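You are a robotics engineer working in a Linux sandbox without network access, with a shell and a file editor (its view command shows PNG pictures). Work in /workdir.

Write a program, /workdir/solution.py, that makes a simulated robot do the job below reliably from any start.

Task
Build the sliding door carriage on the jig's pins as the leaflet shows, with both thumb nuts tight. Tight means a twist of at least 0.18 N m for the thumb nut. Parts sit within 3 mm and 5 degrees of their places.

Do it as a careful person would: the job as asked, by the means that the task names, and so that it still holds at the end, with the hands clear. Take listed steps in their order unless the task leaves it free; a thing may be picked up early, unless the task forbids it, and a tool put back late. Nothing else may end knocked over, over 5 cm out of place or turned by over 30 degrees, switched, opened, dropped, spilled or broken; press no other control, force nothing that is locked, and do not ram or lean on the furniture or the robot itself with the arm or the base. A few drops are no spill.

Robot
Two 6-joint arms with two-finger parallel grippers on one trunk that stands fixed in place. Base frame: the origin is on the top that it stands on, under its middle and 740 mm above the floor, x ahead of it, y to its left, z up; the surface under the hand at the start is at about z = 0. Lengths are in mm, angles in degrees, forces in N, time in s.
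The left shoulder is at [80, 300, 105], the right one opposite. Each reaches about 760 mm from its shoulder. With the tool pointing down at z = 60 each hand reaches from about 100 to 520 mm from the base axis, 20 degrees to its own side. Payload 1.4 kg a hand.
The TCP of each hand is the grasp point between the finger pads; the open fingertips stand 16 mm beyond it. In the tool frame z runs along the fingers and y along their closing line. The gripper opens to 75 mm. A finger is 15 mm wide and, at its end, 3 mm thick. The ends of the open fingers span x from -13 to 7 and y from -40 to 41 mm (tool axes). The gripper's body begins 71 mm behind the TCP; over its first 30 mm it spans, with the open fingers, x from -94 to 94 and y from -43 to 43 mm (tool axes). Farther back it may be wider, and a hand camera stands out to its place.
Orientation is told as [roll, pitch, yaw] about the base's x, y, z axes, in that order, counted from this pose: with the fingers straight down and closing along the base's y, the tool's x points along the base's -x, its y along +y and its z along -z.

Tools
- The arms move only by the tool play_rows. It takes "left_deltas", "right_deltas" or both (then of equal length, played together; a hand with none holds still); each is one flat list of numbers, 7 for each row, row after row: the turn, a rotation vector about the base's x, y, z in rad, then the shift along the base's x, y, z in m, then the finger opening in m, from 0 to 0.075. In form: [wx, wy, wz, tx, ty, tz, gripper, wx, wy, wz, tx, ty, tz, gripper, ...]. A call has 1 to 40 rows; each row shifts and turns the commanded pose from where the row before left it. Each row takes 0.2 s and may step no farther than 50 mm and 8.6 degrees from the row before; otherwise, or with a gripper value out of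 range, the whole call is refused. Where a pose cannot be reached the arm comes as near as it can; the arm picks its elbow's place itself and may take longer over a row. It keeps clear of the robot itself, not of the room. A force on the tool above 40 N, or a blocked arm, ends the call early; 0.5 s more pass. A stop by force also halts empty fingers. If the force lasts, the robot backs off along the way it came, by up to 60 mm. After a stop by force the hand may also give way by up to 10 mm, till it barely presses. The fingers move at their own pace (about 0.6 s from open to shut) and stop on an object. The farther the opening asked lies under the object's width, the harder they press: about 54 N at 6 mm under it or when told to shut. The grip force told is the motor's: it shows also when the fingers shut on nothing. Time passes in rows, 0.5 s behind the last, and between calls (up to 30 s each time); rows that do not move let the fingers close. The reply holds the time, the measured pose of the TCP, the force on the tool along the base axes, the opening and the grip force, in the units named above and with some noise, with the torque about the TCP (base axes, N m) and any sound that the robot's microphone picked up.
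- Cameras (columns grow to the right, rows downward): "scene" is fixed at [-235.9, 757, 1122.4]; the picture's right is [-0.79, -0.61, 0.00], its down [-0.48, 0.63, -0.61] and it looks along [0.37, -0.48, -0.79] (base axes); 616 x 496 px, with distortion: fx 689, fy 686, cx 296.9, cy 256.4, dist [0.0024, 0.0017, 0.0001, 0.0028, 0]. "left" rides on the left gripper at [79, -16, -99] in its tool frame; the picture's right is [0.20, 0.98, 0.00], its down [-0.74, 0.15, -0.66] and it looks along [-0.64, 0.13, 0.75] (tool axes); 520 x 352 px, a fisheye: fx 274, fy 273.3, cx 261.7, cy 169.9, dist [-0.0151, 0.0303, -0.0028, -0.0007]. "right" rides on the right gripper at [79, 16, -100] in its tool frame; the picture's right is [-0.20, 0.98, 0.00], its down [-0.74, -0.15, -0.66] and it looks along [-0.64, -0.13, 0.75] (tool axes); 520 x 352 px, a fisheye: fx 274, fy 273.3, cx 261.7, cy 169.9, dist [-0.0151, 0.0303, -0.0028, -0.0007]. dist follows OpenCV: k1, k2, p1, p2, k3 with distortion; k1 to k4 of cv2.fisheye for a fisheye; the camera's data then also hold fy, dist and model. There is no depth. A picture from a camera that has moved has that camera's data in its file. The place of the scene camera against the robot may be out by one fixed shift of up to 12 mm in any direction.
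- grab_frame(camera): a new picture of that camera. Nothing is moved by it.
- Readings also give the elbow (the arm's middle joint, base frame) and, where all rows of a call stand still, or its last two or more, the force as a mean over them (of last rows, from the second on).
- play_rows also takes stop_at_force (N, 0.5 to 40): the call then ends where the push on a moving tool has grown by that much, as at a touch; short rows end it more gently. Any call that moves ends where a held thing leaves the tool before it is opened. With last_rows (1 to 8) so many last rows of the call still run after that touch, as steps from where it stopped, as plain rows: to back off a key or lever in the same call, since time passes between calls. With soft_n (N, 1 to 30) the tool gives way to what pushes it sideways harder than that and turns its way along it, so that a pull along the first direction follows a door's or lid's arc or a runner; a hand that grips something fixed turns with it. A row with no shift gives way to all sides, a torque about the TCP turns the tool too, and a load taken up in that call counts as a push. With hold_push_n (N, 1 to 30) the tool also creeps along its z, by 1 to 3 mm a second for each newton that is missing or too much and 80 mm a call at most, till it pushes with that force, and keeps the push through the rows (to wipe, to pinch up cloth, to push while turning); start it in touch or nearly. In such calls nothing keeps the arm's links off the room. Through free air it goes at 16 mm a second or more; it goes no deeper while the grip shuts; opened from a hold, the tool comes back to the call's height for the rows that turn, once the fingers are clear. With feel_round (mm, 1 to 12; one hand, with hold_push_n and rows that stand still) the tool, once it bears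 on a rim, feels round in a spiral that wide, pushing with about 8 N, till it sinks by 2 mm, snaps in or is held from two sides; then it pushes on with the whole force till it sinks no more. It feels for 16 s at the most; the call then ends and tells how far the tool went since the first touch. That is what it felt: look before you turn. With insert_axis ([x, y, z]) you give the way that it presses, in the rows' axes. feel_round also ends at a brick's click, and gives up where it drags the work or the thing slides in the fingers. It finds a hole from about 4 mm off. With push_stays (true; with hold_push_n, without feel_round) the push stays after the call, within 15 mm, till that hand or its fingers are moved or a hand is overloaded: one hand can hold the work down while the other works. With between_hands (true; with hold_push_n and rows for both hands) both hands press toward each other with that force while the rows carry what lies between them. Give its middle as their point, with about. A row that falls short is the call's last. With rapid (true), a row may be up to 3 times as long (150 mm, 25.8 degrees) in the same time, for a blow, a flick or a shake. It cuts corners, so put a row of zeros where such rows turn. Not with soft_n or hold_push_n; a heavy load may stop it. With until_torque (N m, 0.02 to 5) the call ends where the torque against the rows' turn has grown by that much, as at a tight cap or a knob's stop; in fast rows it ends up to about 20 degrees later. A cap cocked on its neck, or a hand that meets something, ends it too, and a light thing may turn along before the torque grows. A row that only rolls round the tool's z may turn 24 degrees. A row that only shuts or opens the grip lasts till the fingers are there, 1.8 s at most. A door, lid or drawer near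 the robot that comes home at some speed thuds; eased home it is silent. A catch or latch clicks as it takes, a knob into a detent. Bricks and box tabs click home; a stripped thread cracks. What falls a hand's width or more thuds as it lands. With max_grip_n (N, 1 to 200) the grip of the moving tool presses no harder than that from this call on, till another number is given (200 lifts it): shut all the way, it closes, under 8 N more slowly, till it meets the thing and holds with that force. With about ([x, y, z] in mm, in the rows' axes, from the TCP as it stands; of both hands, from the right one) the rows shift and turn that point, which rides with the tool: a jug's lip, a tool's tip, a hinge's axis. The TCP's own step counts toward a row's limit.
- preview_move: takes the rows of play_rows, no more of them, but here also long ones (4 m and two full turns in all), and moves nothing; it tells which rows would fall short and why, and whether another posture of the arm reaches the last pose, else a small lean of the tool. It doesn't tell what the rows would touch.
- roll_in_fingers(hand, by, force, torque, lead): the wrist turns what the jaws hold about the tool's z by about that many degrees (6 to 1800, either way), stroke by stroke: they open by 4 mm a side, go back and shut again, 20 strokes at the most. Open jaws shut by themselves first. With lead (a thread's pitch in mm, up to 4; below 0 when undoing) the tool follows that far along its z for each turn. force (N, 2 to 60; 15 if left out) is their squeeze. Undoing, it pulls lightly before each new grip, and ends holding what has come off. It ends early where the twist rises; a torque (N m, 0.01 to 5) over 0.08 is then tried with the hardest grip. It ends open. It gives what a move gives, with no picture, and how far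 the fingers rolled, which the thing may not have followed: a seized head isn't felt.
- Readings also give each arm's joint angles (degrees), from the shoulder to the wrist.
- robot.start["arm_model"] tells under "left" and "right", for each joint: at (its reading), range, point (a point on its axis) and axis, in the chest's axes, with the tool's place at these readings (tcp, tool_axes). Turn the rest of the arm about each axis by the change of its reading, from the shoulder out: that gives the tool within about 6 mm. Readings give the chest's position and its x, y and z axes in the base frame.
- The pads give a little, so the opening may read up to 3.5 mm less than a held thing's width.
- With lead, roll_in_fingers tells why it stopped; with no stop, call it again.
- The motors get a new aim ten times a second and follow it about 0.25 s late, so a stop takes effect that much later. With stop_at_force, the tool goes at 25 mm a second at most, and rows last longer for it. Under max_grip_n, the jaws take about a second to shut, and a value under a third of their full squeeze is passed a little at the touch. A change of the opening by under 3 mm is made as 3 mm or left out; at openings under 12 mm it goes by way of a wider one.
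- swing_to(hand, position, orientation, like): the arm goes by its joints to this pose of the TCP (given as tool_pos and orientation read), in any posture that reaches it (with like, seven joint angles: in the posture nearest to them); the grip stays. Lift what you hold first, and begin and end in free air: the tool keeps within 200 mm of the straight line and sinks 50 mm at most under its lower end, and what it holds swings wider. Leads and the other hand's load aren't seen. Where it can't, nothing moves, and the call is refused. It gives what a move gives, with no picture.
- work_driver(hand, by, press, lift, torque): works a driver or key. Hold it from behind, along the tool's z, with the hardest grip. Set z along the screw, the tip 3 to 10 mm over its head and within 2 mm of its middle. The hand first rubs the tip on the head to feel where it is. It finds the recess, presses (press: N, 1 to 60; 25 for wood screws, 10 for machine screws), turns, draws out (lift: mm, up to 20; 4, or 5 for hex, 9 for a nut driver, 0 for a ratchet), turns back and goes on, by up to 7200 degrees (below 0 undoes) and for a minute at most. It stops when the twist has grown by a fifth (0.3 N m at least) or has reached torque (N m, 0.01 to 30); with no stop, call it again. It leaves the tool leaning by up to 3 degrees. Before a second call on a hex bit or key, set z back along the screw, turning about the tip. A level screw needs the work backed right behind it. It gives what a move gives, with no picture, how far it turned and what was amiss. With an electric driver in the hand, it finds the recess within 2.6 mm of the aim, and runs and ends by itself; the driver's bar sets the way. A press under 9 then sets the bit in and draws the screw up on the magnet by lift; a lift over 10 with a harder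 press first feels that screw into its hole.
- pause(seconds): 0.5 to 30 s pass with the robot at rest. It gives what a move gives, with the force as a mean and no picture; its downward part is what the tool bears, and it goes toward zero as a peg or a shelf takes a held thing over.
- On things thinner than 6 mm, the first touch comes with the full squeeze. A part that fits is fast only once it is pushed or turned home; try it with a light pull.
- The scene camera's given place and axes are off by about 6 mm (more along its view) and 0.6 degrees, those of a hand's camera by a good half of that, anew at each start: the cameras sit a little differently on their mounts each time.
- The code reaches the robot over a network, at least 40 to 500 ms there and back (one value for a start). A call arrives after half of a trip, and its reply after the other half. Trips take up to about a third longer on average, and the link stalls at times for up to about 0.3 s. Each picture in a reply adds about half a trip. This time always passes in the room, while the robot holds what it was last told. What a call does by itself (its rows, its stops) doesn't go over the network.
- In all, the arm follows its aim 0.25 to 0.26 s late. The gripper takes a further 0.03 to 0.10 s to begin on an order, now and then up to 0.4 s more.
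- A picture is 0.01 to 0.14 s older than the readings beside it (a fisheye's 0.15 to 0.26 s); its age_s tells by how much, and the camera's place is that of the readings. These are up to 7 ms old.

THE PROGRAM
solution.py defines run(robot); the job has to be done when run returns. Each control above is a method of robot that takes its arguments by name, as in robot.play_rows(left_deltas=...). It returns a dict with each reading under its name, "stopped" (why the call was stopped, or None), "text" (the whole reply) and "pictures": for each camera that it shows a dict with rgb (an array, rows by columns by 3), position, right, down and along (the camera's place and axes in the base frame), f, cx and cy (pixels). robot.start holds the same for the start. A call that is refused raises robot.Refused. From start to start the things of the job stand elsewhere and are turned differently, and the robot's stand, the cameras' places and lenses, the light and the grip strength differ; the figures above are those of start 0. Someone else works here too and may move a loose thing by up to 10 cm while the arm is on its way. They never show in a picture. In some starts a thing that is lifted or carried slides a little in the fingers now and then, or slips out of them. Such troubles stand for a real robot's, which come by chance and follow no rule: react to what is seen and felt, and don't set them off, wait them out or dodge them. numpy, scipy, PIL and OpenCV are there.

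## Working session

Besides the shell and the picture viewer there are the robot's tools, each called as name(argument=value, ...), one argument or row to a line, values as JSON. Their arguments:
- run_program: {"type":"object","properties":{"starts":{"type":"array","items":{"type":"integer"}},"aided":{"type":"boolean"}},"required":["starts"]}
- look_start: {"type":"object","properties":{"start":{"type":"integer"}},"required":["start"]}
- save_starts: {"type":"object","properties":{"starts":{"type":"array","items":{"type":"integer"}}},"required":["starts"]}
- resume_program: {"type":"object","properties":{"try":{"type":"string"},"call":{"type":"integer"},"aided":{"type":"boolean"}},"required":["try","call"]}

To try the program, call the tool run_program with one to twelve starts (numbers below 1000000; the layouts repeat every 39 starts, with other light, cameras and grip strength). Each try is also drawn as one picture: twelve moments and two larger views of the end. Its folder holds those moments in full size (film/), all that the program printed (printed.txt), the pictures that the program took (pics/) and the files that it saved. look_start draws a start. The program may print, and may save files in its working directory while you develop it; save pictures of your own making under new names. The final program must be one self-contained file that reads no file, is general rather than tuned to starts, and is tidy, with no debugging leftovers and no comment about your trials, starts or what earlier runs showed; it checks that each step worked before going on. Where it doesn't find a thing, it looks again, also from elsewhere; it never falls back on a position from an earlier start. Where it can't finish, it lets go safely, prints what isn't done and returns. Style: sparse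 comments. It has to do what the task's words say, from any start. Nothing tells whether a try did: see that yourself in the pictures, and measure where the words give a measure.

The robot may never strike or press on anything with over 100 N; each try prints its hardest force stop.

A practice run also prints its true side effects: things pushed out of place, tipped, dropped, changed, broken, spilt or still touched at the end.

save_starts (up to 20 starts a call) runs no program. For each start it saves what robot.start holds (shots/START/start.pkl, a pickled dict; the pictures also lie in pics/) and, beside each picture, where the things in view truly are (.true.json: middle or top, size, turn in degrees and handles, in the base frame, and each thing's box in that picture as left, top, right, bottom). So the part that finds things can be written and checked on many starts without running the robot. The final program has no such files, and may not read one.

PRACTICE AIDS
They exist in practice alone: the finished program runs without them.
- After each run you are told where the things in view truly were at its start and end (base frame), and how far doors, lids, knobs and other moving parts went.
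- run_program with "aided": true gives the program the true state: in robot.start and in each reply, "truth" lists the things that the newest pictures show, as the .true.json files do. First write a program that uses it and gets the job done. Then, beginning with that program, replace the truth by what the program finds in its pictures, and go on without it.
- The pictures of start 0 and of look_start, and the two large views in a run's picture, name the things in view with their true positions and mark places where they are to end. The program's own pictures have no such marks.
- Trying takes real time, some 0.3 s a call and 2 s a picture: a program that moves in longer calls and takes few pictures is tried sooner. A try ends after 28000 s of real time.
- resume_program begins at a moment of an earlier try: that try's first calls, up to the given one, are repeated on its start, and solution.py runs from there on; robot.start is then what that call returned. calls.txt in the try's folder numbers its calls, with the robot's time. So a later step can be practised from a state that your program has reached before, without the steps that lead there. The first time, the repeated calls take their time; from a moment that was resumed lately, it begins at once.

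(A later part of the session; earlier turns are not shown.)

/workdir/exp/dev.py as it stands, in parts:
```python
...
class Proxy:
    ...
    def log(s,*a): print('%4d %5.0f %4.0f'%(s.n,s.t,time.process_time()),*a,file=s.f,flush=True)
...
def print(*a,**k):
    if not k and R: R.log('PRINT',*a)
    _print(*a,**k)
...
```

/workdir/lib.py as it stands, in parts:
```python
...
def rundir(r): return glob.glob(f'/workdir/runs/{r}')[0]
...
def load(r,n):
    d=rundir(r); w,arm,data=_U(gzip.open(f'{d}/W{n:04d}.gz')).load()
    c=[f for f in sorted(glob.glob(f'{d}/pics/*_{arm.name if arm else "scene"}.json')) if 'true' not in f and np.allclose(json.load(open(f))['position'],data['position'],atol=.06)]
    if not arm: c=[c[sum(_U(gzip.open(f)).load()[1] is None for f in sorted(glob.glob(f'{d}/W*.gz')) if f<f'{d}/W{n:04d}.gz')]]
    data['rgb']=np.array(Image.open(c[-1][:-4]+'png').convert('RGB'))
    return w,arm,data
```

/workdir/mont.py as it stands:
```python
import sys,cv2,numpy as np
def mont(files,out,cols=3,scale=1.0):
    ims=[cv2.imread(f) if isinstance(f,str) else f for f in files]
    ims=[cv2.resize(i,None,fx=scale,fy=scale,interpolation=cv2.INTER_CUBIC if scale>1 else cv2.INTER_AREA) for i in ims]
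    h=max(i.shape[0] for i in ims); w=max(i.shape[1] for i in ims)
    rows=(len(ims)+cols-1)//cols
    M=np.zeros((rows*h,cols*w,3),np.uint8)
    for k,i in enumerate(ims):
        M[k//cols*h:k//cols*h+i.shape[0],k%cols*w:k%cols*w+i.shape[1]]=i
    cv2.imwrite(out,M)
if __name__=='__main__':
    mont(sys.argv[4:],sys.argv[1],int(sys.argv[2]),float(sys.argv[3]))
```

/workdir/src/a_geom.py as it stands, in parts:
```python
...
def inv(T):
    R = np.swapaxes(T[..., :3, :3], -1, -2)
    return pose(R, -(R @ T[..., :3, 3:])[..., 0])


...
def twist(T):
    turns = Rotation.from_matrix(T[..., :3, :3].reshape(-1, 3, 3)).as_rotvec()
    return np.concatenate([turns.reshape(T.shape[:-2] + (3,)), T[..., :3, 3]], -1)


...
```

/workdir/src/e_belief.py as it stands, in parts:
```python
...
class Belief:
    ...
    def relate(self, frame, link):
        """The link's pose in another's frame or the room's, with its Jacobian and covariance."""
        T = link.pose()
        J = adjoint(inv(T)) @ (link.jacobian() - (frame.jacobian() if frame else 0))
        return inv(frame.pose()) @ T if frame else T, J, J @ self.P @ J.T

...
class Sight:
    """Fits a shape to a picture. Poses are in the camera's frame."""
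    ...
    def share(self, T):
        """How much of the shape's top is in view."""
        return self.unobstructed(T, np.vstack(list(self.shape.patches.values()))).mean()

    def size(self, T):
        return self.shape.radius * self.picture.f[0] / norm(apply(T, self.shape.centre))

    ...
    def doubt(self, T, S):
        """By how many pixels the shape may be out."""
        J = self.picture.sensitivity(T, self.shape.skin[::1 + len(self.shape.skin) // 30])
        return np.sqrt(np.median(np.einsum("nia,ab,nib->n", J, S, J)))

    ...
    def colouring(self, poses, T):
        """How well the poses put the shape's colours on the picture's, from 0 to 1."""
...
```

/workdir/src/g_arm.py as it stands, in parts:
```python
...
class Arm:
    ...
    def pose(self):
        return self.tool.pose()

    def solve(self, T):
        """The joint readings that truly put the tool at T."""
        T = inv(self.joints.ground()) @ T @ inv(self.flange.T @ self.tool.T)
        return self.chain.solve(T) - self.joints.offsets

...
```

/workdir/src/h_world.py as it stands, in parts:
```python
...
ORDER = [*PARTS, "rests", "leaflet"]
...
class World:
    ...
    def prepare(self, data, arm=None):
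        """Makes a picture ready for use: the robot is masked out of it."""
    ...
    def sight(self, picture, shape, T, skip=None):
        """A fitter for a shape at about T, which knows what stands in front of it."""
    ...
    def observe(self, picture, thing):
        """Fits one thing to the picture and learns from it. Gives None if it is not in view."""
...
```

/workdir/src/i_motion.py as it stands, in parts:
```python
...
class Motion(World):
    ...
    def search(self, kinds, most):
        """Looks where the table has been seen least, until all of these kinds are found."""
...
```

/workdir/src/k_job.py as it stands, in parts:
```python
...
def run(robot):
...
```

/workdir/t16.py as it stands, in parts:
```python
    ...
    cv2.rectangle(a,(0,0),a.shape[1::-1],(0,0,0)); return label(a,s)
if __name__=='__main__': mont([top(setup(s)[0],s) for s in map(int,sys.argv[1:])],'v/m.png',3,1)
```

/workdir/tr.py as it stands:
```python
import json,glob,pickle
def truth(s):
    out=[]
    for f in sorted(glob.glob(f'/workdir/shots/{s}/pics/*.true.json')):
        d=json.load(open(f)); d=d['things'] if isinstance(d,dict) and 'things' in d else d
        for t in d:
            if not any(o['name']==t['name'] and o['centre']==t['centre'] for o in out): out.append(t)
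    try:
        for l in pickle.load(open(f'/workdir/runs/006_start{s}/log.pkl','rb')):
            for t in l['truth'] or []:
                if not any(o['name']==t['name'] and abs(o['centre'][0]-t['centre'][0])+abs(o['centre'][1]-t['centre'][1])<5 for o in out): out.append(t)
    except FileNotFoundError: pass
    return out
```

run_program(
  starts=[0,1,2,3,4,5,6,7],
)

```text
start 0: the program ran to its end; ended at 578 s after 418 calls; force stops 0; side effects: none; picture: runs/014_start0/film.png
truly, at the start (base frame, mm): carriage frame middle [237.0, 432.0, 28.0], turned -28.0 degrees; axle bush middle [640.0, 270.0, 10.0], turned 88.0 degrees; grooved door wheel middle [364.0, 190.0, 8.0], turned -152.0 degrees; axle bush middle [487.0, -113.0, 10.0], turned -156.0 degrees; grooved door wheel middle [471.0, 38.0, 8.0], turned 27.0 degrees; anti-jump block middle [556.0, -276.0, 9.0], turned 83.0 degrees; end buffer middle [384.0, -340.0, 9.0], turned 161.0 degrees; track wiper middle [404.0, 260.0, 9.0], turned -68.0 degrees; cover bar middle [344.0, -182.0, 9.0], turned 138.0 degrees; thumb nut middle [499.0, 364.0, 8.0], turned 12.0 degrees; thumb nut middle [340.0, -439.0, 8.0], turned -144.0 degrees; leaflet middle [621.0, 17.0, 133.0], turned -90.0 degrees; taped screw carton middle [750.0, 560.0, 30.0], turned -84.0 degrees
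truly, at the end (base frame, mm): carriage frame middle [382.0, 20.0, 40.0], turned -90.0 degrees; grooved door wheel middle [370.0, 62.0, 36.0], turned 120.0 degrees; grooved door wheel middle [369.0, -24.0, 36.0], turned -31.0 degrees; anti-jump block middle [361.0, 20.0, 35.0], turned -90.0 degrees; end buffer middle [369.0, -66.0, 35.0], turned -90.0 degrees; track wiper middle [370.0, 103.0, 35.0], turned -90.0 degrees; cover bar middle [369.0, 20.0, 54.0], turned -90.0 degrees; thumb nut middle [370.0, 63.0, 65.0], turned -48.0 degrees; thumb nut middle [340.0, -439.0, 8.0], turned -144.0 degrees
Mishap while fitting the bush: no clear way for the left arm
Mishap while fitting the wheel: the left arm was stopped: stopped in row 10 (left hand): the held thing left the tool; the commanded pose is now the measured one
Mishap while fitting the nut: no clear way for the left arm
Mishap while fitting the nut: no clear way for the left arm
Mishap while fitting the nut: no clear way for the left arm
Mishap while fitting the nut: no clear way for the left arm
Mishap while fitting the nut: no clear way for the left arm
Mishap while fitting the nut: no clear way for the right arm
Mishap while fitting the nut: no clear way for the right arm
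Mishap while fitting the nut: no clear way for the left arm
Stopped (too many mishaps). Not done: fitting the nut, tightening the nuts.

start 1: the program ran to its end; ended at 1395 s after 722 calls; force stops 0; side effects: rc nut1 on the floor; picture: runs/014_start1/film.png
truly, at the start (base frame, mm): carriage frame middle [228.0, 293.0, 28.0], turned 25.0 degrees; axle bush middle [335.0, 112.0, 10.0], turned 178.0 degrees; grooved door wheel middle [476.0, 81.0, 8.0], turned 9.0 degrees; axle bush middle [571.0, -430.0, 10.0], turned -130.0 degrees; grooved door wheel middle [248.0, -537.0, 8.0], turned 142.0 degrees; anti-jump block middle [438.0, -290.0, 9.0], turned 51.0 degrees; end buffer middle [341.0, -441.0, 9.0], turned -95.0 degrees; track wiper middle [128.0, -5.0, 9.0], turned 13.0 degrees; cover bar middle [211.0, -135.0, 9.0], turned 139.0 degrees; thumb nut middle [526.0, 322.0, 8.0], turned -27.0 degrees; thumb nut middle [366.0, -492.0, 8.0], turned 74.0 degrees; taped screw carton middle [750.0, 460.0, 30.0], turned -84.0 degrees; leaflet middle [648.0, -69.0, 133.0], turned -84.0 degrees
truly, at the end (base frame, mm): carriage frame middle [382.0, -80.0, 40.0], turned -90.0 degrees; grooved door wheel middle [370.0, -37.0, 36.0], turned -38.0 degrees; grooved door wheel middle [369.0, -123.0, 36.0], turned -129.0 degrees; anti-jump block middle [361.0, -80.0, 35.0], turned -89.0 degrees; end buffer middle [369.0, -166.0, 35.0], turned -91.0 degrees; track wiper middle [370.0, 3.0, 35.0], turned -90.0 degrees; cover bar middle [370.0, -80.0, 53.0], turned -91.0 degrees; thumb nut middle [370.0, -37.0, 58.0], turned -83.0 degrees; thumb nut middle [-564.0, 1781.0, -726.0], turned 99.0 degrees
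Mishap while fitting the frame: the left arm was stopped: stopped in row 8 (left hand): the held thing left the tool; the commanded pose is now the measured one
Mishap while tightening the nuts: the grip missed the nut
Mishap while tightening the nuts: the grip missed the nut
Mishap while tightening the nuts: the grip missed the nut
Mishap while tightening the nuts: the grip missed the nut
Mishap while tightening the nuts: the grip missed the nut
Mishap while tightening the nuts: the grip missed the nut
Mishap while tightening the nuts: the grip missed the nut
Mishap while tightening the nuts: the grip missed the nut
Stopped (too many mishaps). Not done: tightening the nuts.

start 2: the program ran to its end; ended at 1521 s after 868 calls; force stops 0; side effects: none; picture: runs/014_start2/film.png
truly, at the start (base frame, mm): carriage frame middle [161.0, 649.0, 22.0], turned 115.0 degrees; axle bush middle [176.0, 278.0, 10.0], turned -34.0 degrees; grooved door wheel middle [574.0, 505.0, 8.0], turned -53.0 degrees; axle bush middle [437.0, 118.0, 10.0], turned -69.0 degrees; grooved door wheel middle [482.0, 248.0, 8.0], turned 83.0 degrees; anti-jump block middle [360.0, 31.0, 9.0], turned -95.0 degrees; end buffer middle [456.0, -38.0, 9.0], turned -89.0 degrees; track wiper middle [270.0, 369.0, 9.0], turned 85.0 degrees; cover bar middle [153.0, 2.0, 9.0], turned -150.0 degrees; thumb nut middle [461.0, 376.0, 8.0], turned 170.0 degrees; thumb nut middle [291.0, 190.0, 8.0], turned 0.0 degrees; leaflet middle [663.0, 187.0, 133.0], turned -78.0 degrees
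truly, at the end (base frame, mm): carriage frame middle [382.0, 270.0, 40.0], turned -90.0 degrees; grooved door wheel middle [370.0, 313.0, 36.0], turned -22.0 degrees; grooved door wheel middle [369.0, 227.0, 36.0], turned 36.0 degrees; anti-jump block middle [361.0, 270.0, 35.0], turned -91.0 degrees; end buffer middle [369.0, 185.0, 35.0], turned -91.0 degrees; track wiper middle [371.0, 354.0, 35.0], turned -91.0 degrees; cover bar middle [370.0, 270.0, 53.0], turned -91.0 degrees; thumb nut middle [370.0, 313.0, 58.0], turned 128.0 degrees; thumb nut middle [370.0, 227.0, 58.0], turned -58.0 degrees
Mishap while fitting the wheel: it is not in the hand as it should be
Mishap while tightening the nuts: the nut does not get tight
Mishap while tightening the nuts: the nut does not get tight

start 3: the program ran to its end; ended at 534 s after 298 calls; force stops 0; side effects: none; picture: runs/014_start3/film.png
truly, at the start (base frame, mm): carriage frame middle [232.0, 132.0, 22.0], turned 92.0 degrees; axle bush middle [423.0, 460.0, 10.0], turned 47.0 degrees; grooved door wheel middle [491.0, 388.0, 8.0], turned 107.0 degrees; axle bush middle [331.0, -320.0, 10.0], turned 50.0 degrees; grooved door wheel middle [326.0, -411.0, 8.0], turned -17.0 degrees; anti-jump block middle [380.0, -269.0, 9.0], turned 85.0 degrees; end buffer middle [380.0, -144.0, 9.0], turned -25.0 degrees; track wiper middle [308.0, 269.0, 9.0], turned -17.0 degrees; cover bar middle [215.0, -172.0, 10.0], turned 150.0 degrees; thumb nut middle [438.0, 211.0, 8.0], turned 47.0 degrees; thumb nut middle [281.0, -56.0, 8.0], turned -11.0 degrees; leaflet middle [626.0, 97.0, 133.0], turned -76.0 degrees
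truly, at the end (base frame, mm): carriage frame middle [382.0, 70.0, 40.0], turned -90.0 degrees; grooved door wheel middle [491.0, 388.0, 8.0], turned 107.0 degrees; axle bush middle [369.0, 27.0, 36.0], turned 95.0 degrees; grooved door wheel middle [370.0, 113.0, 36.0], turned 88.0 degrees; anti-jump block middle [380.0, -269.0, 9.0], turned 85.0 degrees; end buffer middle [380.0, -144.0, 9.0], turned -25.0 degrees; track wiper middle [308.0, 269.0, 9.0], turned -17.0 degrees; cover bar middle [215.0, -172.0, 10.0], turned 150.0 degrees; thumb nut middle [439.0, 209.0, 8.0], turned 46.0 degrees; thumb nut middle [281.0, -56.0, 8.0], turned -11.0 degrees; leaflet middle [626.0, 97.0, 133.0], turned -76.0 degrees; taped screw carton middle [750.0, 610.0, 30.0], turned -84.0 degrees
Mishap while fitting the wheel: it is not in the hand as it should be
 File "solution.py", line 1870, in g
    r=f(s,*a,**k)
  File "solution.py", line 1593, in step
    self.persist(self.fit, kind)
    ~~~~~~~~~~~~^^^^^^^^^^^^^^^^
  File "solution.py", line 1576, in persist
    return action(*arguments)
  File "solution.py", line 1598, in fit
    choice = self.take(kind, seats)
  File "solution.py", line 1633, in take
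    self.forget(thing)
    ~~~~~~~~~~~^^^^^^^
  File "solution.py", line 1870, in g
    r=f(s,*a,**k)
  File "solution.py", line 1161, in forget
    self.things.remove(thing)
    ~~~~~~~~~~~~~~~~~~^^^^^^^
ValueError: list.remove(x): x not in list

start 4: the program ran to its end; ended at 337 s after 240 calls; force stops 0; side effects: none; picture: runs/014_start4/film.png
truly, at the start (base frame, mm): carriage frame middle [222.0, -151.0, 22.0], turned 60.0 degrees; axle bush middle [460.0, -18.0, 10.0], turned 3.0 degrees; grooved door wheel middle [533.0, 176.0, 8.0], turned -68.0 degrees; axle bush middle [457.0, -80.0, 10.0], turned -89.0 degrees; grooved door wheel middle [237.0, -304.0, 8.0], turned -91.0 degrees; anti-jump block middle [356.0, -553.0, 9.0], turned 77.0 degrees; end buffer middle [448.0, -325.0, 9.0], turned 146.0 degrees; track wiper middle [233.0, 300.0, 9.0], turned -92.0 degrees; cover bar middle [510.0, -485.0, 9.0], turned 177.0 degrees; thumb nut middle [308.0, 61.0, 8.0], turned -8.0 degrees; thumb nut middle [469.0, -163.0, 8.0], turned 149.0 degrees; leaflet middle [608.0, -89.0, 133.0], turned -89.0 degrees; taped screw carton middle [750.0, 410.0, 30.0], turned -84.0 degrees
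truly, at the end (base frame, mm): carriage frame middle [382.0, -130.0, 40.0], turned -90.0 degrees; axle bush middle [370.0, -87.0, 36.0], turned 34.0 degrees; grooved door wheel middle [533.0, 176.0, 8.0], turned -68.0 degrees; axle bush middle [370.0, -173.0, 36.0], turned -60.0 degrees; grooved door wheel middle [370.0, -174.0, 36.0], turned -77.0 degrees; anti-jump block middle [356.0, -553.0, 9.0], turned 77.0 degrees; end buffer middle [448.0, -325.0, 9.0], turned 146.0 degrees; track wiper middle [233.0, 300.0, 9.0], turned -92.0 degrees; cover bar middle [510.0, -485.0, 9.0], turned 177.0 degrees; thumb nut middle [308.0, 61.0, 8.0], turned -8.0 degrees; thumb nut middle [469.0, -163.0, 8.0], turned 149.0 degrees; leaflet middle [608.0, -89.0, 133.0], turned -89.0 degrees; taped screw carton middle [750.0, 410.0, 30.0], turned -84.0 degrees
Mishap while fitting the wheel: it is not in the hand as it should be
 File "solution.py", line 1870, in g
    r=f(s,*a,**k)
  File "solution.py", line 1593, in step
    self.persist(self.fit, kind)
    ~~~~~~~~~~~~^^^^^^^^^^^^^^^^
  File "solution.py", line 1576, in persist
    return action(*arguments)
  File "solution.py", line 1598, in fit
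    choice = self.take(kind, seats)
  File "solution.py", line 1633, in take
    self.forget(thing)
    ~~~~~~~~~~~^^^^^^^
  File "solution.py", line 1870, in g
    r=f(s,*a,**k)
  File "solution.py", line 1161, in forget
    self.things.remove(thing)
    ~~~~~~~~~~~~~~~~~~^^^^^^^
ValueError: list.remove(x): x not in list

start 5: the program ran to its end; ended at 962 s after 569 calls; force stops 0; side effects: none; picture: runs/014_start5/film.png
truly, at the start (base frame, mm): carriage frame middle [319.0, 405.0, 22.0], turned -176.0 degrees; axle bush middle [283.0, 21.0, 10.0], turned -72.0 degrees; grooved door wheel middle [493.0, 232.0, 8.0], turned 54.0 degrees; axle bush middle [218.0, -70.0, 10.0], turned -105.0 degrees; grooved door wheel middle [352.0, -401.0, 8.0], turned 177.0 degrees; anti-jump block middle [338.0, -213.0, 9.0], turned -115.0 degrees; end buffer middle [541.0, -346.0, 9.0], turned -75.0 degrees; track wiper middle [433.0, 135.0, 9.0], turned 64.0 degrees; cover bar middle [157.0, -187.0, 9.0], turned 173.0 degrees; thumb nut middle [295.0, 154.0, 8.0], turned 39.0 degrees; thumb nut middle [476.0, -76.0, 8.0], turned 17.0 degrees; leaflet middle [660.0, -31.0, 133.0], turned -90.0 degrees; taped screw carton middle [750.0, 510.0, 30.0], turned -84.0 degrees
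truly, at the end (base frame, mm): carriage frame middle [382.0, -30.0, 40.0], turned -90.0 degrees; grooved door wheel middle [370.0, 14.0, 36.0], turned -37.0 degrees; grooved door wheel middle [369.0, -73.0, 36.0], turned -122.0 degrees; anti-jump block middle [361.0, -30.0, 35.0], turned -90.0 degrees; end buffer middle [370.0, -115.0, 35.0], turned -90.0 degrees; track wiper middle [371.0, 54.0, 35.0], turned -90.0 degrees; cover bar middle [370.0, -31.0, 53.0], turned -90.0 degrees; thumb nut middle [370.0, 13.0, 58.0], turned -57.0 degrees; thumb nut middle [291.0, -80.0, 8.0], turned -134.0 degrees
Mishap while tightening the nuts: the grip missed the nut
Mishap while tightening the nuts: the grip missed the nut
Mishap while tightening the nuts: the grip missed the nut
Mishap while tightening the nuts: the grip missed the nut
Mishap while tightening the nuts: the grip missed the nut
Mishap while tightening the nuts: the grip missed the nut
Mishap while tightening the nuts: the grip missed the nut
Mishap while tightening the nuts: the grip missed the nut
Stopped (too many mishaps). Not done: tightening the nuts.

start 6: the program ran to its end; ended at 1938 s after 1007 calls; force stops 0; side effects: none; picture: runs/014_start6/film.png
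truly, at the start (base frame, mm): carriage frame middle [142.0, 127.0, 22.0], turned -155.0 degrees; axle bush middle [281.0, 60.0, 10.0], turned 107.0 degrees; grooved door wheel middle [220.0, 324.0, 8.0], turned -45.0 degrees; axle bush middle [191.0, -263.0, 10.0], turned -174.0 degrees; grooved door wheel middle [538.0, -285.0, 8.0], turned 21.0 degrees; anti-jump block middle [372.0, -283.0, 9.0], turned 176.0 degrees; end buffer middle [366.0, -154.0, 9.0], turned -132.0 degrees; track wiper middle [399.0, 381.0, 9.0], turned -36.0 degrees; cover bar middle [151.0, -68.0, 9.0], turned 90.0 degrees; thumb nut middle [436.0, -170.0, 8.0], turned 145.0 degrees; thumb nut middle [326.0, -378.0, 8.0], turned 79.0 degrees; leaflet middle [588.0, 69.0, 133.0], turned -95.0 degrees
truly, at the end (base frame, mm): carriage frame middle [382.0, 20.0, 40.0], turned -90.0 degrees; grooved door wheel middle [370.0, 63.0, 36.0], turned -121.0 degrees; grooved door wheel middle [370.0, -24.0, 36.0], turned 110.0 degrees; anti-jump block middle [361.0, 20.0, 35.0], turned -91.0 degrees; end buffer middle [370.0, -66.0, 35.0], turned -90.0 degrees; track wiper middle [370.0, 104.0, 35.0], turned -90.0 degrees; cover bar middle [370.0, 19.0, 53.0], turned 89.0 degrees; thumb nut middle [370.0, 63.0, 58.0], turned 50.0 degrees; thumb nut middle [370.0, -23.0, 58.0], turned 146.0 degrees
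Mishap while tightening the nuts: the nut does not get tight
Mishap while tightening the nuts: the nut does not get tight
Mishap while tightening the nuts: the nut does not get tight
Mishap while tightening the nuts: the nut does not get tight

start 7: the program ran to its end; ended at 566 s after 398 calls; force stops 0; side effects: none; picture: runs/014_start7/film.png
truly, at the start (base frame, mm): carriage frame middle [297.0, 332.0, 32.0], turned -22.0 degrees; axle bush middle [485.0, 8.0, 10.0], turned 64.0 degrees; grooved door wheel middle [337.0, 487.0, 8.0], turned -145.0 degrees; axle bush middle [488.0, 138.0, 10.0], turned -11.0 degrees; grooved door wheel middle [394.0, -125.0, 8.0], turned -135.0 degrees; anti-jump block middle [313.0, -90.0, 9.0], turned 126.0 degrees; end buffer middle [122.0, -179.0, 9.0], turned -178.0 degrees; track wiper middle [500.0, 337.0, 9.0], turned -4.0 degrees; cover bar middle [190.0, 55.0, 9.0], turned -7.0 degrees; thumb nut middle [244.0, 114.0, 8.0], turned 80.0 degrees; thumb nut middle [492.0, 263.0, 8.0], turned 132.0 degrees; leaflet middle [655.0, 12.0, 133.0], turned -94.0 degrees
truly, at the end (base frame, mm): carriage frame middle [382.0, 70.0, 40.0], turned -90.0 degrees; axle bush middle [370.0, 27.0, 36.0], turned -13.0 degrees; grooved door wheel middle [369.0, 113.0, 36.0], turned 141.0 degrees; axle bush middle [369.0, 113.0, 36.0], turned -71.0 degrees; grooved door wheel middle [376.0, -110.0, 8.0], turned -118.0 degrees; anti-jump block middle [262.0, -94.0, 9.0], turned 116.0 degrees; end buffer middle [122.0, -179.0, 9.0], turned -178.0 degrees; track wiper middle [500.0, 337.0, 9.0], turned -4.0 degrees; cover bar middle [190.0, 55.0, 9.0], turned -7.0 degrees; thumb nut middle [244.0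, 114.0, 8.0], turned 80.0 degrees; thumb nut middle [492.0, 263.0, 8.0], turned 132.0 degrees
Mishap while fitting the bush: the grip missed
Mishap while fitting the bush: it is not in the hand as it should be
Mishap while fitting the wheel: it is not in the hand as it should be
Mishap while fitting the wheel: it is not in the hand as it should be
Mishap while fitting the wheel: it is not in the hand as it should be
Mishap while fitting the wheel: it is not in the hand as it should be
Mishap while fitting the wheel: it is not in the hand as it should be
Mishap while fitting the wheel: it is not in the hand as it should be
Mishap while fitting the wheel: it is not in the hand as it should be
Mishap while fitting the wheel: it is not in the hand as it should be
Mishap while fitting the wheel: it is not in the hand as it should be
Stopped (too many mishaps). Not done: fitting the wheel, fitting the block, fitting the wiper, fitting the buffer, fitting the bar, fitting the nut, tightening the nuts.
```

```bash
cd /workdir; cat > lg.sh <<'E'
#!/bin/bash
# lg.sh run from to [pattern to drop]
awk -v a=$2 -v b=$3 '$1+0>=a && $1+0<=b' runs/$1/log.txt | grep -v -E "${4:-^$}" | sed -E 's/ +/ /g; s/^ ?([0-9]+) [0-9]+ [0-9]+/\1/; s/ (res|lea):[0-9.]+//g' | cut -c1-${5:-170}
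E
chmod +x lg.sh; for s in 2 3 4 7; do echo == $s; grep -n PRINT runs/014_start$s/log.txt | head -3 | cut -c1-120; done
```

```text
== 2
149: 175   236   19 PRINT Mishap while fitting the wheel: it is not in the hand as it should be
438: 570   845   42 PRINT Mishap while tightening the nuts: the nut does not get tight
502: 705  1151   48 PRINT Mishap while tightening the nuts: the nut does not get tight
== 3
142: 164   256   18 PRINT Mishap while fitting the wheel: it is not in the hand as it should be
259: 298   534   37 PRINT  File "solution.py", line 1870, in g
== 4
129: 173   254   23 PRINT Mishap while fitting the wheel: it is not in the hand as it should be
223: 240   337   33 PRINT  File "solution.py", line 1870, in g
== 7
55:  62   112   11 PRINT Mishap while fitting the bush: the grip missed
93: 108   172   16 PRINT Mishap while fitting the bush: it is not in the hand as it should be
144: 163   246   22 PRINT Mishap while fitting the wheel: it is not in the hand as it should be
```

```bash
cd /workdir; ./lg.sh 014_start2 160 200; echo; ./lg.sh 014_start3 150 215 ; echo; ./lg.sh 014_start4 162 190
```

```text
160 look l whe:0.51 
170 descended [ 0.45 -0.7 -0. ] [0.52 0.09 0.58]
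171 grip 36.0 -> 42.4 [ 0.2 -0.2 1.4] 46.5
173 look l whe:0.70 held [ 0.16 0.02 -0.09 -1.05 0.24 -1.18]
175 look l jig:0.90 fra:0.79 wip:0.95 whe:0.66 whe:0.00 bus:0.71 held [ 0.16 0.02 -0.09 -1.05 0.24 -1.18]
175 PRINT Mishap while fitting the wheel: it is not in the hand as it should be
177 STOP play_rows stopped in row 28 (left hand): the held thing left the tool; the commanded pose is now the measured one []
177 forget wheel [234. 141. 33.] 2
181 plant wheel [233. 142. -0.] 0
181 look l jig:0.96 fra:0.86 bar:0.97 wip:0.77 whe:0.67 nut:0.65 bus:0.73 whe:0.79 
181 plan wheel 0.16 left [233.4 141.7 -0. ] tilt 0 w44/60 seat [-43. 0. 10.]
184 look l jig:0.89 fra:0.85 bar:0.97 blo:0.92 whe:0.64 whe:0.00 nut:0.45 bus:0.55 
184 forget wheel [233. 142. -0.] 1
184 plant wheel [178. 130. -0.] 0
184 plan wheel 0.13 left [177.5 130.4 -0. ] tilt 0 w44/60 seat [-43. 0. 10.]
187 look l jig:0.96 fra:0.79 bar:0.97 whe:0.68 whe:0.00 nut:0.60 
187 forget wheel [177. 130. -0.] 1
187 plant wheel [166. 128. -0.] 0
187 plan wheel 0.13 left [166. 127.6 -0. ] tilt 0 w44/60 seat [-43. 0. 10.]
190 look l bar:0.96 whe:0.82 nut:0.61 
190 plan wheel 0.12 left [166. 127.6 -0. ] tilt 0 w44/60 seat [-43. 0. 10.]
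193 look l bar:0.96 whe:0.79 nut:0.75 
196 descended [-0.1 -0.2 -0.23] [ 0.56 0.27 -0.16]
197 grip 36.0 -> 42.6 [ 0.1 -0.4 0. ] 46.6
199 look l jig:0.92 bar:0.95 blo:0.88 whe:0.48 whe:0.70 nut:0.58 held [ 0.13 -0.49 -0. -0.12 0.09 0.33]

154 look r blo:0.85 whe:0.69 
154 plan wheel 0.38 right [ 325.9 -413.5 -0. ] tilt 8 w44/60 seat [43. 0. 10.]
156 look r blo:0.76 whe:0.66 
159 descended [-0.33 0.15 -0.21] [-0. 0.17 -0.15]
160 grip 36.0 -> 42.0 [-0.5 0.1 2. ] 34.4
162 look r blo:0.85 whe:0.63 held [ 0.34 -1.17 -0.05 -0.2 -0.11 0.17]
164 look r jig:0.77 fra:0.81 wip:0.82 whe:0.00 bus:0.68 bus:0.63 held [ 0.34 -1.17 -0.05 -0.2 -0.11 0.17]
164 PRINT Mishap while fitting the wheel: it is not in the hand as it should be
166 look r jig:0.90 fra:0.82 whe:0.00 nut:0.49 bus:0.75 bus:0.70 held [ 0.34 -1.17 -0.05 -0.2 -0.11 0.17]
166 home
167 at [ 0. 0. 16.24] lag [0.55 0.34 1.76] F [ 0.3 0.5 -0.4] w 42.0 3
168 at [0. 0. 4.68] lag [0.23 1.26 1.64] F [0.9 1.2 0.6] w 42.0 3
169 at [0. 0. 1.41] lag [0.36 0.02 1.61] F [-0.2 0.1 -0.3] w 42.0 1
170 at [ 0. 0. -1.12] lag [-0.22 0.68 2.11] F [-0.1 0.5 2.7] w 42.0 1
171 at [ 0. 0. -0.92] lag [0.81 0.04 5.32] F [-0.5 0.1 3. ] w 42.0 1
172 at [ 0. 0. -0.72] lag [0.51 0.24 2.52] F [ 0.2 -0.3 1.5] w 42.0 1
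172 homed -0.9
173 grip 52.0 -> 51.8 [0. 0.5 1.5] 0.0
173 forget wheel [262. 29. -1.] 4
176 plant wheel [496. 387. 0.] -0
176 plant wheel [262. 28. -0.] -0
176 look r jig:0.89 fra:0.84 blo:0.88 buf:0.91 nut:0.73 bus:0.72 bus:0.45 whe:0.78 whe:0.70 
176 plan wheel 0.20 left [495.7 386.9 0. ] tilt 0 w44/60 seat [-43. 0. 10.]
181 look l whe:0.00 
181 forget wheel [496. 387. 0.] 1
181 plan wheel 0.19 left [261.8 27.9 -0. ] tilt 0 w44/60 seat [-43. 0. 10.]
184 look l jig:0.90 fra:0.87 bar:0.83 buf:0.89 whe:0.79 nut:0.49 bus:0.68 bus:0.76 
184 plan wheel 0.08 left [261.6 28. -0. ] tilt 0 w44/60 seat [-43. 0. 10.]
186 look l jig:0.95 fra:0.88 bar:0.81 whe:0.76 nut:0.58 bus:0.76 
189 descended [-0.13 -0.08 0.19] [-0.23 0.19 0.11]
190 grip 36.0 -> 42.0 [0. 0.3 0.1] 34.4
192 look l jig:0.87 fra:0.84 bar:0.86 buf:0.92 whe:0.73 nut:0.73 bus:0.64 bus:0.71 held [ 0.2 -0.5 0. 0.13 0.1 0.35]
194 look l jig:0.82 fra:0.81 bar:0.78 blo:0.88 buf:0.90 whe:0.74 nut:0.68 bus:0.70 bus:0.64 held [ 0.21 -0.62 0. -0.07 0.15 0.57]
198 descended [ 0.02 -0.1 -0.55] [-0.4 0.65 -0.53]
199 look l jig:0.85 fra:0.80 blo:0.88 buf:0.91 whe:0.76 nut:0.68 bus:0.68 held [ 0.13 -0.73 -0. -0.26 0.19 0.76]
199 insert wheel 16
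200 at [ 0.98 0.84 18.12] lag [-0.71 0.19 2.32] F [ 0.1 -0.1 1.3] w 42.0 1
201 at [ 0.59 0.36 17.82] lag [-0.1 0.52 2.2 ] F [ 1.7 -2.4 0.4] w 42.0 1
202 at [-0.37 0.12 16.95] lag [-0.48 0.56 1.37] F [ 0.2 -0.9 0.9] w 42.0 1
203 at [ 0.12 -0.08 16.73] lag [-0.34 0.44 1.22] F [ 0.5 0.2 -0.2] w 42.0 1
203 descended [-0.1 -0.34 -0.53] [ 0.12 -0.08 -1.27]
204 at [-0.16 0.03 11.25] lag [-0.51 0.4 1.52] F [-1.2 -0.3 0.5] w 42.0 2
204 home
205 at [ 0.43 -0.07 4.15] lag [0.09 0.28 2.3 ] F [-0.1 -0.7 -0.1] w 42.0 2
206 at [0.54 0.28 0.19] lag [0.2 0.61 1.31] F [ 0.6 -0.6 0. ] w 42.0 1
207 at [ 1.02 0.31 -1.25] lag [0.71 0.63 2.91] F [ 1.3 -0.3 1.9] w 42.0 1
208 at [ 0.93 0.01 -1.53] lag [0.62 0.36 5.61] F [-0.7 0.3 4.2] w 42.0 1
209 at [ 0.74 0.11 -1.23] lag [0.42 0.46 2.91] F [-0.2 0. 1.4] w 42.0 1
209 homed -1.5
210 grip 59.0 -> 58.8 [ 0.2 -0.1 0.3] 0.1
212 look l jig:0.81 fra:0.80 bar:0.80 blo:0.87 buf:0.89 whe:0.81 nut:0.66 
212 PUT wheel [-43.39 0.39 10.3 ] tilt 0.4 yaw 105.0

164 look r fra:0.85 bar:0.89 whe:0.79 nut:0.73 bus:0.54 
164 plan wheel 0.10 right [ 235.8 -298.6 -0. ] tilt 0 w44/60 seat [43. 0. 10.]
167 look r bar:0.88 whe:0.72 nut:0.71 
170 descended [ 0.43 -0.28 0.08] [ 0.53 -0.26 -0.16]
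171 grip 36.0 -> 42.6 [ 0.5 -0.5 1.6] 58.4
173 look r jig:0.85 bar:0.88 blo:0.85 whe:0.00 nut:0.68 nut:0.00 held [0. 0. 0. 0. 0. 0.]
173 PRINT Mishap while fitting the wheel: it is not in the hand as it should be
177 look r fra:0.90 bar:0.74 buf:0.83 whe:0.87 nut:0.65 bus:0.55 held [-0.08 -2.2 0. -2.36 -0.3 2.46]
177 home
178 at [ 2.43 0.12 13.01] lag [0.33 0.04 0.83] F [-0.3 0.7 0.5] w 42.6 3
179 at [ 2.41 -0.61 4.34] lag [ 0.28 -0.76 1.31] F [ 0.2 -0.6 -0.6] w 42.6 2
180 at [ 1.95 -1.1 0.89] lag [-0.2 -1.29 0.95] F [ 0.2 -0.4 1.4] w 42.6 1
181 at [ 2.15 -0.2 -1.44] lag [ 0.01 -0.42 1.64] F [-0.5 -0.9 0. ] w 42.6 1
182 at [ 2.38 -0.61 -3.05] lag [ 0.23 -0.86 3.03] F [0.2 1.7 4.4] w 42.6 1
183 at [ 2.59 -0.81 -3.15] lag [ 0.44 -1.09 5.92] F [-0.3 0.9 5.7] w 42.6 1
184 at [ 2.48 -0.81 -2.95] lag [ 0.34 -1.09 3.12] F [0. 0.3 1.9] w 42.6 1
184 homed -3.1
185 grip 59.6 -> 59.7 [0.1 2.4 2.4] 0.2
186 PUT wheel [ 262. -168. 0.] tilt 0.0 yaw -0.0
187 plan wheel 0.10 right [ 262. -168. 0.] tilt 0 w44/60 seat [43. 0. 10.]
189 look r jig:0.85 fra:0.84 bar:0.91 buf:0.83 whe:0.68 nut:0.68 bus:0.70 bus:0.60 
189 plan wheel 0.09 right [ 262.1 -168.4 -0. ] tilt 0 w44/60 seat [43. 0. 10.]
```

```bash
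cd /workdir; python3 mont.py v/m.png 3 0.68 runs/014_start2/L0173.jpg runs/014_start2/L0175.jpg runs/014_start3/L0162.jpg runs/014_start3/L0164.jpg runs/014_start4/L0173.jpg runs/014_start7/L0163.jpg
```

```text
(no output)
```

View /workdir/v/m.png

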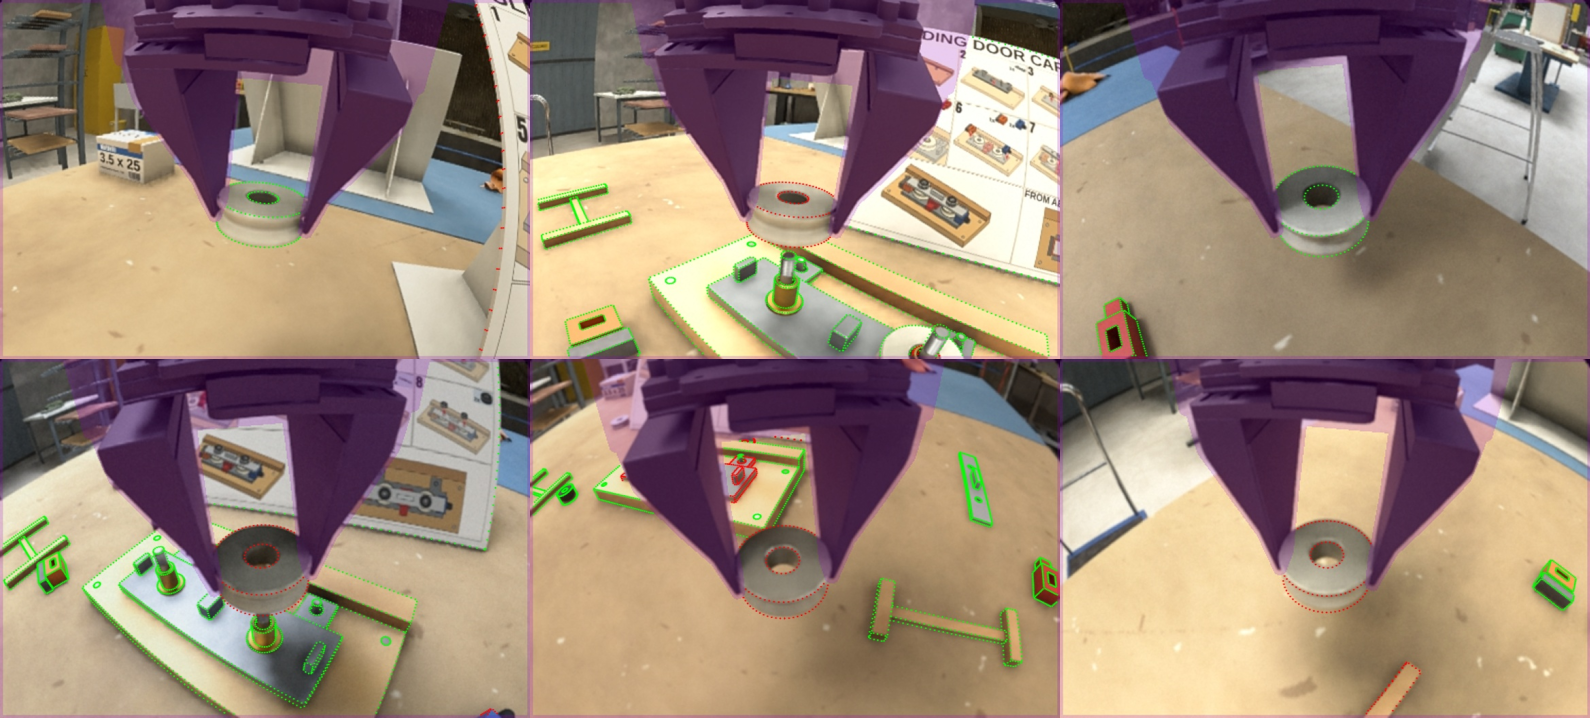

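```bash
cd /workdir; export OMP_NUM_THREADS=1 OPENBLAS_NUM_THREADS=1; cat > t17.py <<'E'
from lib import *
import re
def detail(w,p,thing):
    T,J,S=w.belief.relate(p.camera,thing); S=S+Sight.FLOOR*(400 if thing.kind=='leaflet' else 1)
    s=w.sight(p,thing.shape,T,thing)
    fit,inf,sup=s.fit(T,S); ch=twist(inv(T)@fit)
    return 'size %.0f share %.2f doubt %.1f sup %.2f chi %.0f col %.2f d %s'%(s.size(T),s.share(T),s.doubt(T,S),sup,ch@np.linalg.solve(S,ch),s.colouring(fit,fit),ch[3:].round(1))
def zeros(run,most=12):
    calls=[int(l.split()[0]) for l in open(rundir(run)+'/log.txt') if ' look ' in l and re.search(r'(?<!lea|res):0\.00',l)]
    for n in calls[:most]:
        w,arm,data=load(run,n); p=w.prepare(data,arm)
        for t in sorted(w.things,key=lambda t:ORDER.index(t.kind)):
            d=detail(w,p,t) if t.kind not in('rests','leaflet') else ''
            if w.observe(p,t)==0 and d: print(run[-2:],n,arm.name[0] if arm else 's',t.kind,'held' if arm and t is arm.held else 'fit' if t.parent else t.pose()[:2,3].round(),d,flush=True)
if __name__=='__main__':
    for r in sys.argv[2:]: zeros(r,int(sys.argv[1]))
E
(python3 t17.py 9 014_start2 014_start3 > o1.txt &  python3 t17.py 9 014_start4 014_start7 014_start0 > o2.txt; wait); cat o1.txt o2.txt
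```

```text
t2 28 l nut [-82. 590.] size 13 share 1.00 doubt 11.9 sup 0.13 chi 0 col 0.95 d [-6.3  0.7  0.2]
t2 30 l nut [-82. 590.] size 13 share 1.00 doubt 12.0 sup 0.19 chi 5 col 0.95 d [11.9 24.6 -0.6]
t2 143 l nut [289. 192.] size 24 share 1.00 doubt 0.4 sup 0.40 chi 0 col 0.89 d [ 0. -0. -0.]
t2 175 l wheel held size 46 share 0.88 doubt 0.7 sup 0.67 chi 1 col 0.10 d [0.1 0.1 0.1]
t2 184 l wheel [233. 142.] size 35 share 1.00 doubt 0.7 sup 0.01 chi 0 col 0.00 d [-0. -0.  0.]
t2 187 l wheel [177. 130.] size 35 share 1.00 doubt 0.6 sup 0.10 chi 0 col 0.52 d [-0.1  0.  -0. ]
t2 300 l wheel fit size 47 share 0.89 doubt 0.6 sup 0.36 chi 1 col 0.89 d [ 0.   0.2 -0.1]
t2 367 l nut [459. 379.] size 12 share 0.32 doubt 0.3 sup 0.69 chi 0 col 0.10 d [-0.  0.  0.]
t2 773 l nut fit size 38 share 0.22 doubt 0.6 sup 0.24 chi 1 col 0.89 d [ 0.1 -0.2 -0.1]
t3 149 l wheel [496. 388.] size 34 share 1.00 doubt 1.3 sup 0.82 chi 5 col 0.02 d [ 0.3 -1.4  0.1]
t3 164 r wheel held size 49 share 0.88 doubt 0.7 sup 0.58 chi 0 col 0.00 d [ 0.2 -0.1 -0.1]
t3 166 r wheel held size 49 share 0.88 doubt 8.6 sup 0.68 chi 0 col 0.00 d [-0.2 -0.   0.6]
t3 181 l wheel [496. 387.] size 34 share 1.00 doubt 2.2 sup 0.78 chi 1 col 0.01 d [ 0.4 -0.7  0.1]
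t3 218 r nut [ 84. 216.] size 12 share 1.00 doubt 1.6 sup 0.28 chi 0 col 0.91 d [-0.1 -0.4  0. ]
t3 224 l wheel [494. 386.] size 34 share 1.00 doubt 2.6 sup 0.74 chi 3 col 0.01 d [1.7 0.  0.1]
t3 236 l wheel [495. 387.] size 34 share 1.00 doubt 2.2 sup 0.65 chi 3 col 0.01 d [ 0.6 -1.7 -0.1]
t4 61 l buffer [ 455. -326.] size 7 share 1.00 doubt 0.3 sup 0.22 chi 0 col 0.44 d [-0. -0. -0.]
t4 173 r wheel held size 48 share 0.88 doubt 1.5 sup 0.72 chi 1 col 0.07 d [ 0.3  0.1 -0.3]
t4 173 r nut [ 468. -158.] size 11 share 0.23 doubt 0.3 sup 0.31 chi 0 col 0.07 d [ 0. -0. -0.]
t4 222 l wheel [532. 183.] size 41 share 1.00 doubt 1.3 sup 0.77 chi 1 col 0.11 d [-0.5  0.1  0.1]
t4 228 l wheel [532. 184.] size 41 share 1.00 doubt 1.3 sup 0.77 chi 3 col 0.06 d [-0.5  0.8  0.1]
t4 234 l wheel [532. 184.] size 40 share 1.00 doubt 1.2 sup 0.76 chi 4 col 0.12 d [-0.2  1.  -0.2]
t4 240 l wheel [532. 184.] size 41 share 1.00 doubt 1.2 sup 0.76 chi 1 col 0.09 d [-0.3  0.4  0.3]
t7 30 l wheel [ 391. -123.] size 12 share 0.30 doubt 0.4 sup 0.39 chi 0 col 0.92 d [ 0.1  0.  -0.1]
t7 41 l bush [483.  10.] size 17 share 1.00 doubt 0.5 sup 0.39 chi 0 col 0.82 d [ 0.1  0.1 -0. ]
t7 76 l bush held size 29 share 0.37 doubt 0.7 sup 0.31 chi 0 col 0.72 d [-0.  -0.  -0.1]
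t7 108 l bush held size 29 share 0.50 doubt 1.4 sup 0.31 chi 1 col 0.56 d [ 0.3 -0.1  0.4]
t7 122 l block [304. -94.] size 37 share 0.77 doubt 0.4 sup 0.06 chi 0 col 0.02 d [-0.  0. -0.]
t7 124 l block [302. -93.] size 42 share 0.70 doubt 0.5 sup 0.04 chi 0 col 0.02 d [ 0. -0. -0.]
t7 163 l wheel held size 48 share 0.88 doubt 1.5 sup 0.70 chi 2 col 0.11 d [0.6 0.5 0.4]
t7 220 r wheel held size 47 share 0.87 doubt 0.7 sup 0.67 chi 0 col 0.07 d [ 0.2  0.  -0.2]
t7 244 r wheel held size 47 share 0.87 doubt 0.7 sup 0.63 chi 0 col 0.06 d [ 0.2  0.1 -0.2]
t0 7 s nut [-93. -46.] size 8 share 1.00 doubt 0.8 sup 0.31 chi 0 col 0.94 d [-0.1 -0.1  0. ]
t0 108 l block [ 546. -276.] size 13 share 0.20 doubt 1.1 sup 0.29 chi 0 col 0.56 d [ 0. -0. -0.]
t0 118 l block [ 546. -276.] size 13 share 0.25 doubt 1.1 sup 0.38 chi 0 col 0.74 d [ 0.   0.1 -0.1]
t0 121 l bush held size 28 share 0.55 doubt 0.8 sup 0.39 chi 0 col 0.75 d [ 0.  -0.   0.1]
t0 193 l bush fit size 21 share 0.30 doubt 0.3 sup 0.25 chi 0 col 0.74 d [ 0.  0. -0.]
```

```bash
cd /workdir; for s in 1 5; do a=$(grep 'plan nut' runs/014_start$s/log.txt | tail -1 | awk '{print $1}'); ./lg.sh 014_start$s $a $((a+42)) '' 150| head -44; echo; done
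```

```text
502 look l nut:0.69 
502 plan nut 0.59 left [521.9 328.2 0. ] tilt 0 w28/44 seat [-43. 0. 38.]
504 look l nut:0.66 
512 descended [-0.07 -0.47 0.16] [ 0.63 0.2 -0.43]
513 grip 20.0 -> 26.9 [1.5 0.8 1.4] 51.5
515 look l nut:0.58 held [ 0.16 0.38 0. -0.48 0.09 -0.41]
517 look l jig:0.88 bar:0.83 blo:0.85 whe:0.78 nut:0.61 held [ 0.22 0.33 -0. -0.52 0.13 -0.42]
520 descended [ 0.36 -0.14 -0.03] [-0.59 0.34 -0.6 ]
521 look l jig:0.93 bar:0.82 blo:0.82 nut:0.59 held [ 0.26 0.31 -0. -0.52 0.14 -0.44]
521 insert nut 6
522 at [0.66 0.11 9.75] lag [0.5 0.87 0.29] F [-0.8 -0.9 -0.4] w 26.9 1
523 at [ 0.02 -0.12 6.04] lag [ 0.63 0.72 -1.63] F [ 0.1 -1. -0.3] w 26.9 1
523 descended [ 0.4 -0.18 -0.12] [ 0.02 -0.12 -1.96]
524 at [-0.19 -0.04 1.83] lag [ 0.51 0.68 -0.78] F [1.3 0.2 0.1] w 26.9 2
524 home
525 at [-0.38 -0.02 0.72] lag [0.26 0.74 1.12] F [ 0.6 -0.3 0.7] w 26.9 1
526 at [-0.49 -0.01 0.3 ] lag [0.11 0.8 3.71] F [1.3 0. 3.5] w 26.9 1
527 at [-0.5 0.09 0.4 ] lag [0.11 0.9 0.81] F [-0.1 -0.1 0.1] w 26.9 1
527 homed 0.3
528 grip 43.9 -> 43.8 [-0.7 1.4 0. ] 0.1
530 look l jig:0.97 bar:0.85 blo:0.84 wip:0.84 whe:0.72 nut:0.66 
530 PUT nut [-43.45 0.32 38.3 ] tilt 0.2 yaw 90.0
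530 CHECKPOINT tighten
530 strokes right 224 tilt 8
536 look r jig:0.87 bar:0.57 blo:0.66 wip:0.70 nut:0.00 nut:0.55 
540 descended [ 0.04 -0.19 -0.19] [ 0.77 0.2 -0.57]
541 grip 20.0 -> 26.2 [0.6 0.3 2.5] 50.9
543 grip 37.0 -> 37.1 [ 0.9 -0.1 0.8] 0.1
544 look r jig:0.86 bar:0.79 wip:0.78 whe:0.79 nut:0.00 nut:0.71 

385 look r jig:0.89 bar:0.80 blo:0.70 buf:0.79 nut:0.43 
385 plan nut 0.24 right [475.8 -78.4 -0.1] tilt 0 w28/38 seat [43. 0. 38.]
387 look r jig:0.76 bar:0.90 blo:0.76 buf:0.85 nut:0.64 
391 descended [ 0.22 0.01 -0.25] [-0.15 0.3 -0.77]
392 grip 20.0 -> 26.2 [-0.2 -0.8 -0.7] 49.6
394 look r jig:0.90 bar:0.74 blo:0.82 buf:0.80 nut:0.69 held [-0.2 0.32 -0. -0.24 -0.11 -0.24]
397 look r jig:0.78 bar:0.75 blo:0.87 wip:0.79 buf:0.81 nut:0.00 nut:0.59 held [-0.2 0.32 -0. -0.24 -0.11 -0.24]
401 descended [-0.05 0.16 0.28] [-0.5 -0.08 -2.21]
402 look r jig:0.81 bar:0.74 blo:0.89 wip:0.79 buf:0.81 nut:0.00 nut:0.54 held [-0.77 -1.67 0. -3.82 -0.23 6.32]
402 insert nut 6
403 at [ 0.33 -0.09 5.07] lag [ 0.7 1.91 -1.28] F [-1.4 -1.6 -0.8] w 26.2 1
403 descended [ 0.18 -0.12 0.15] [ 0.33 -0.09 -2.93]
404 at [-0.03 -0.65 2.96] lag [0.62 1.28 0.58] F [ 0.2 -0.6 0.3] w 26.2 2
404 home
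405 at [ 0.2 -0.54 -0.16] lag [0.82 1.43 0.37] F [ 0.2 -0.5 -0.4] w 26.2 1
406 at [ 0.02 -0.59 -2.21] lag [0.61 1.39 1.27] F [-0.1 0.3 2.4] w 26.2 1
407 at [ 0.11 -0.5 -2.3 ] lag [0.71 1.44 4.17] F [1. 2. 5.1] w 26.2 1
408 at [-0.29 -0.79 -2.11] lag [0.31 1.14 1.37] F [0.6 0.3 1.3] w 26.2 1
408 homed -2.3
409 grip 43.2 -> 43.2 [1.1 0.3 0. ] 0.0
411 look r jig:0.88 bar:0.76 blo:0.88 wip:0.77 buf:0.84 nut:0.00 
413 look r jig:0.87 bar:0.73 blo:0.78 buf:0.83 whe:0.76 nut:0.00 nut:0.61 
416 look r jig:0.94 bar:0.80 blo:0.87 wip:0.78 buf:0.65 nut:0.00 nut:0.54 
416 PUT nut [43. 0. 38.] tilt 0.0 yaw -165.0
416 CHECKPOINT tighten
416 strokes left 238 tilt 0
421 look l jig:0.93 bar:0.86 blo:0.88 wip:0.88 whe:0.78 nut:0.65 
424 descended [ 0.06 -0.1 0.05] [-0.47 -0.12 -0.97]
425 grip 20.0 -> 26.7 [ 0.1 -0.2 1.8] 49.5
427 grip 37.0 -> 36.7 [ 0.3 -1.2 0.2] 0.0
```

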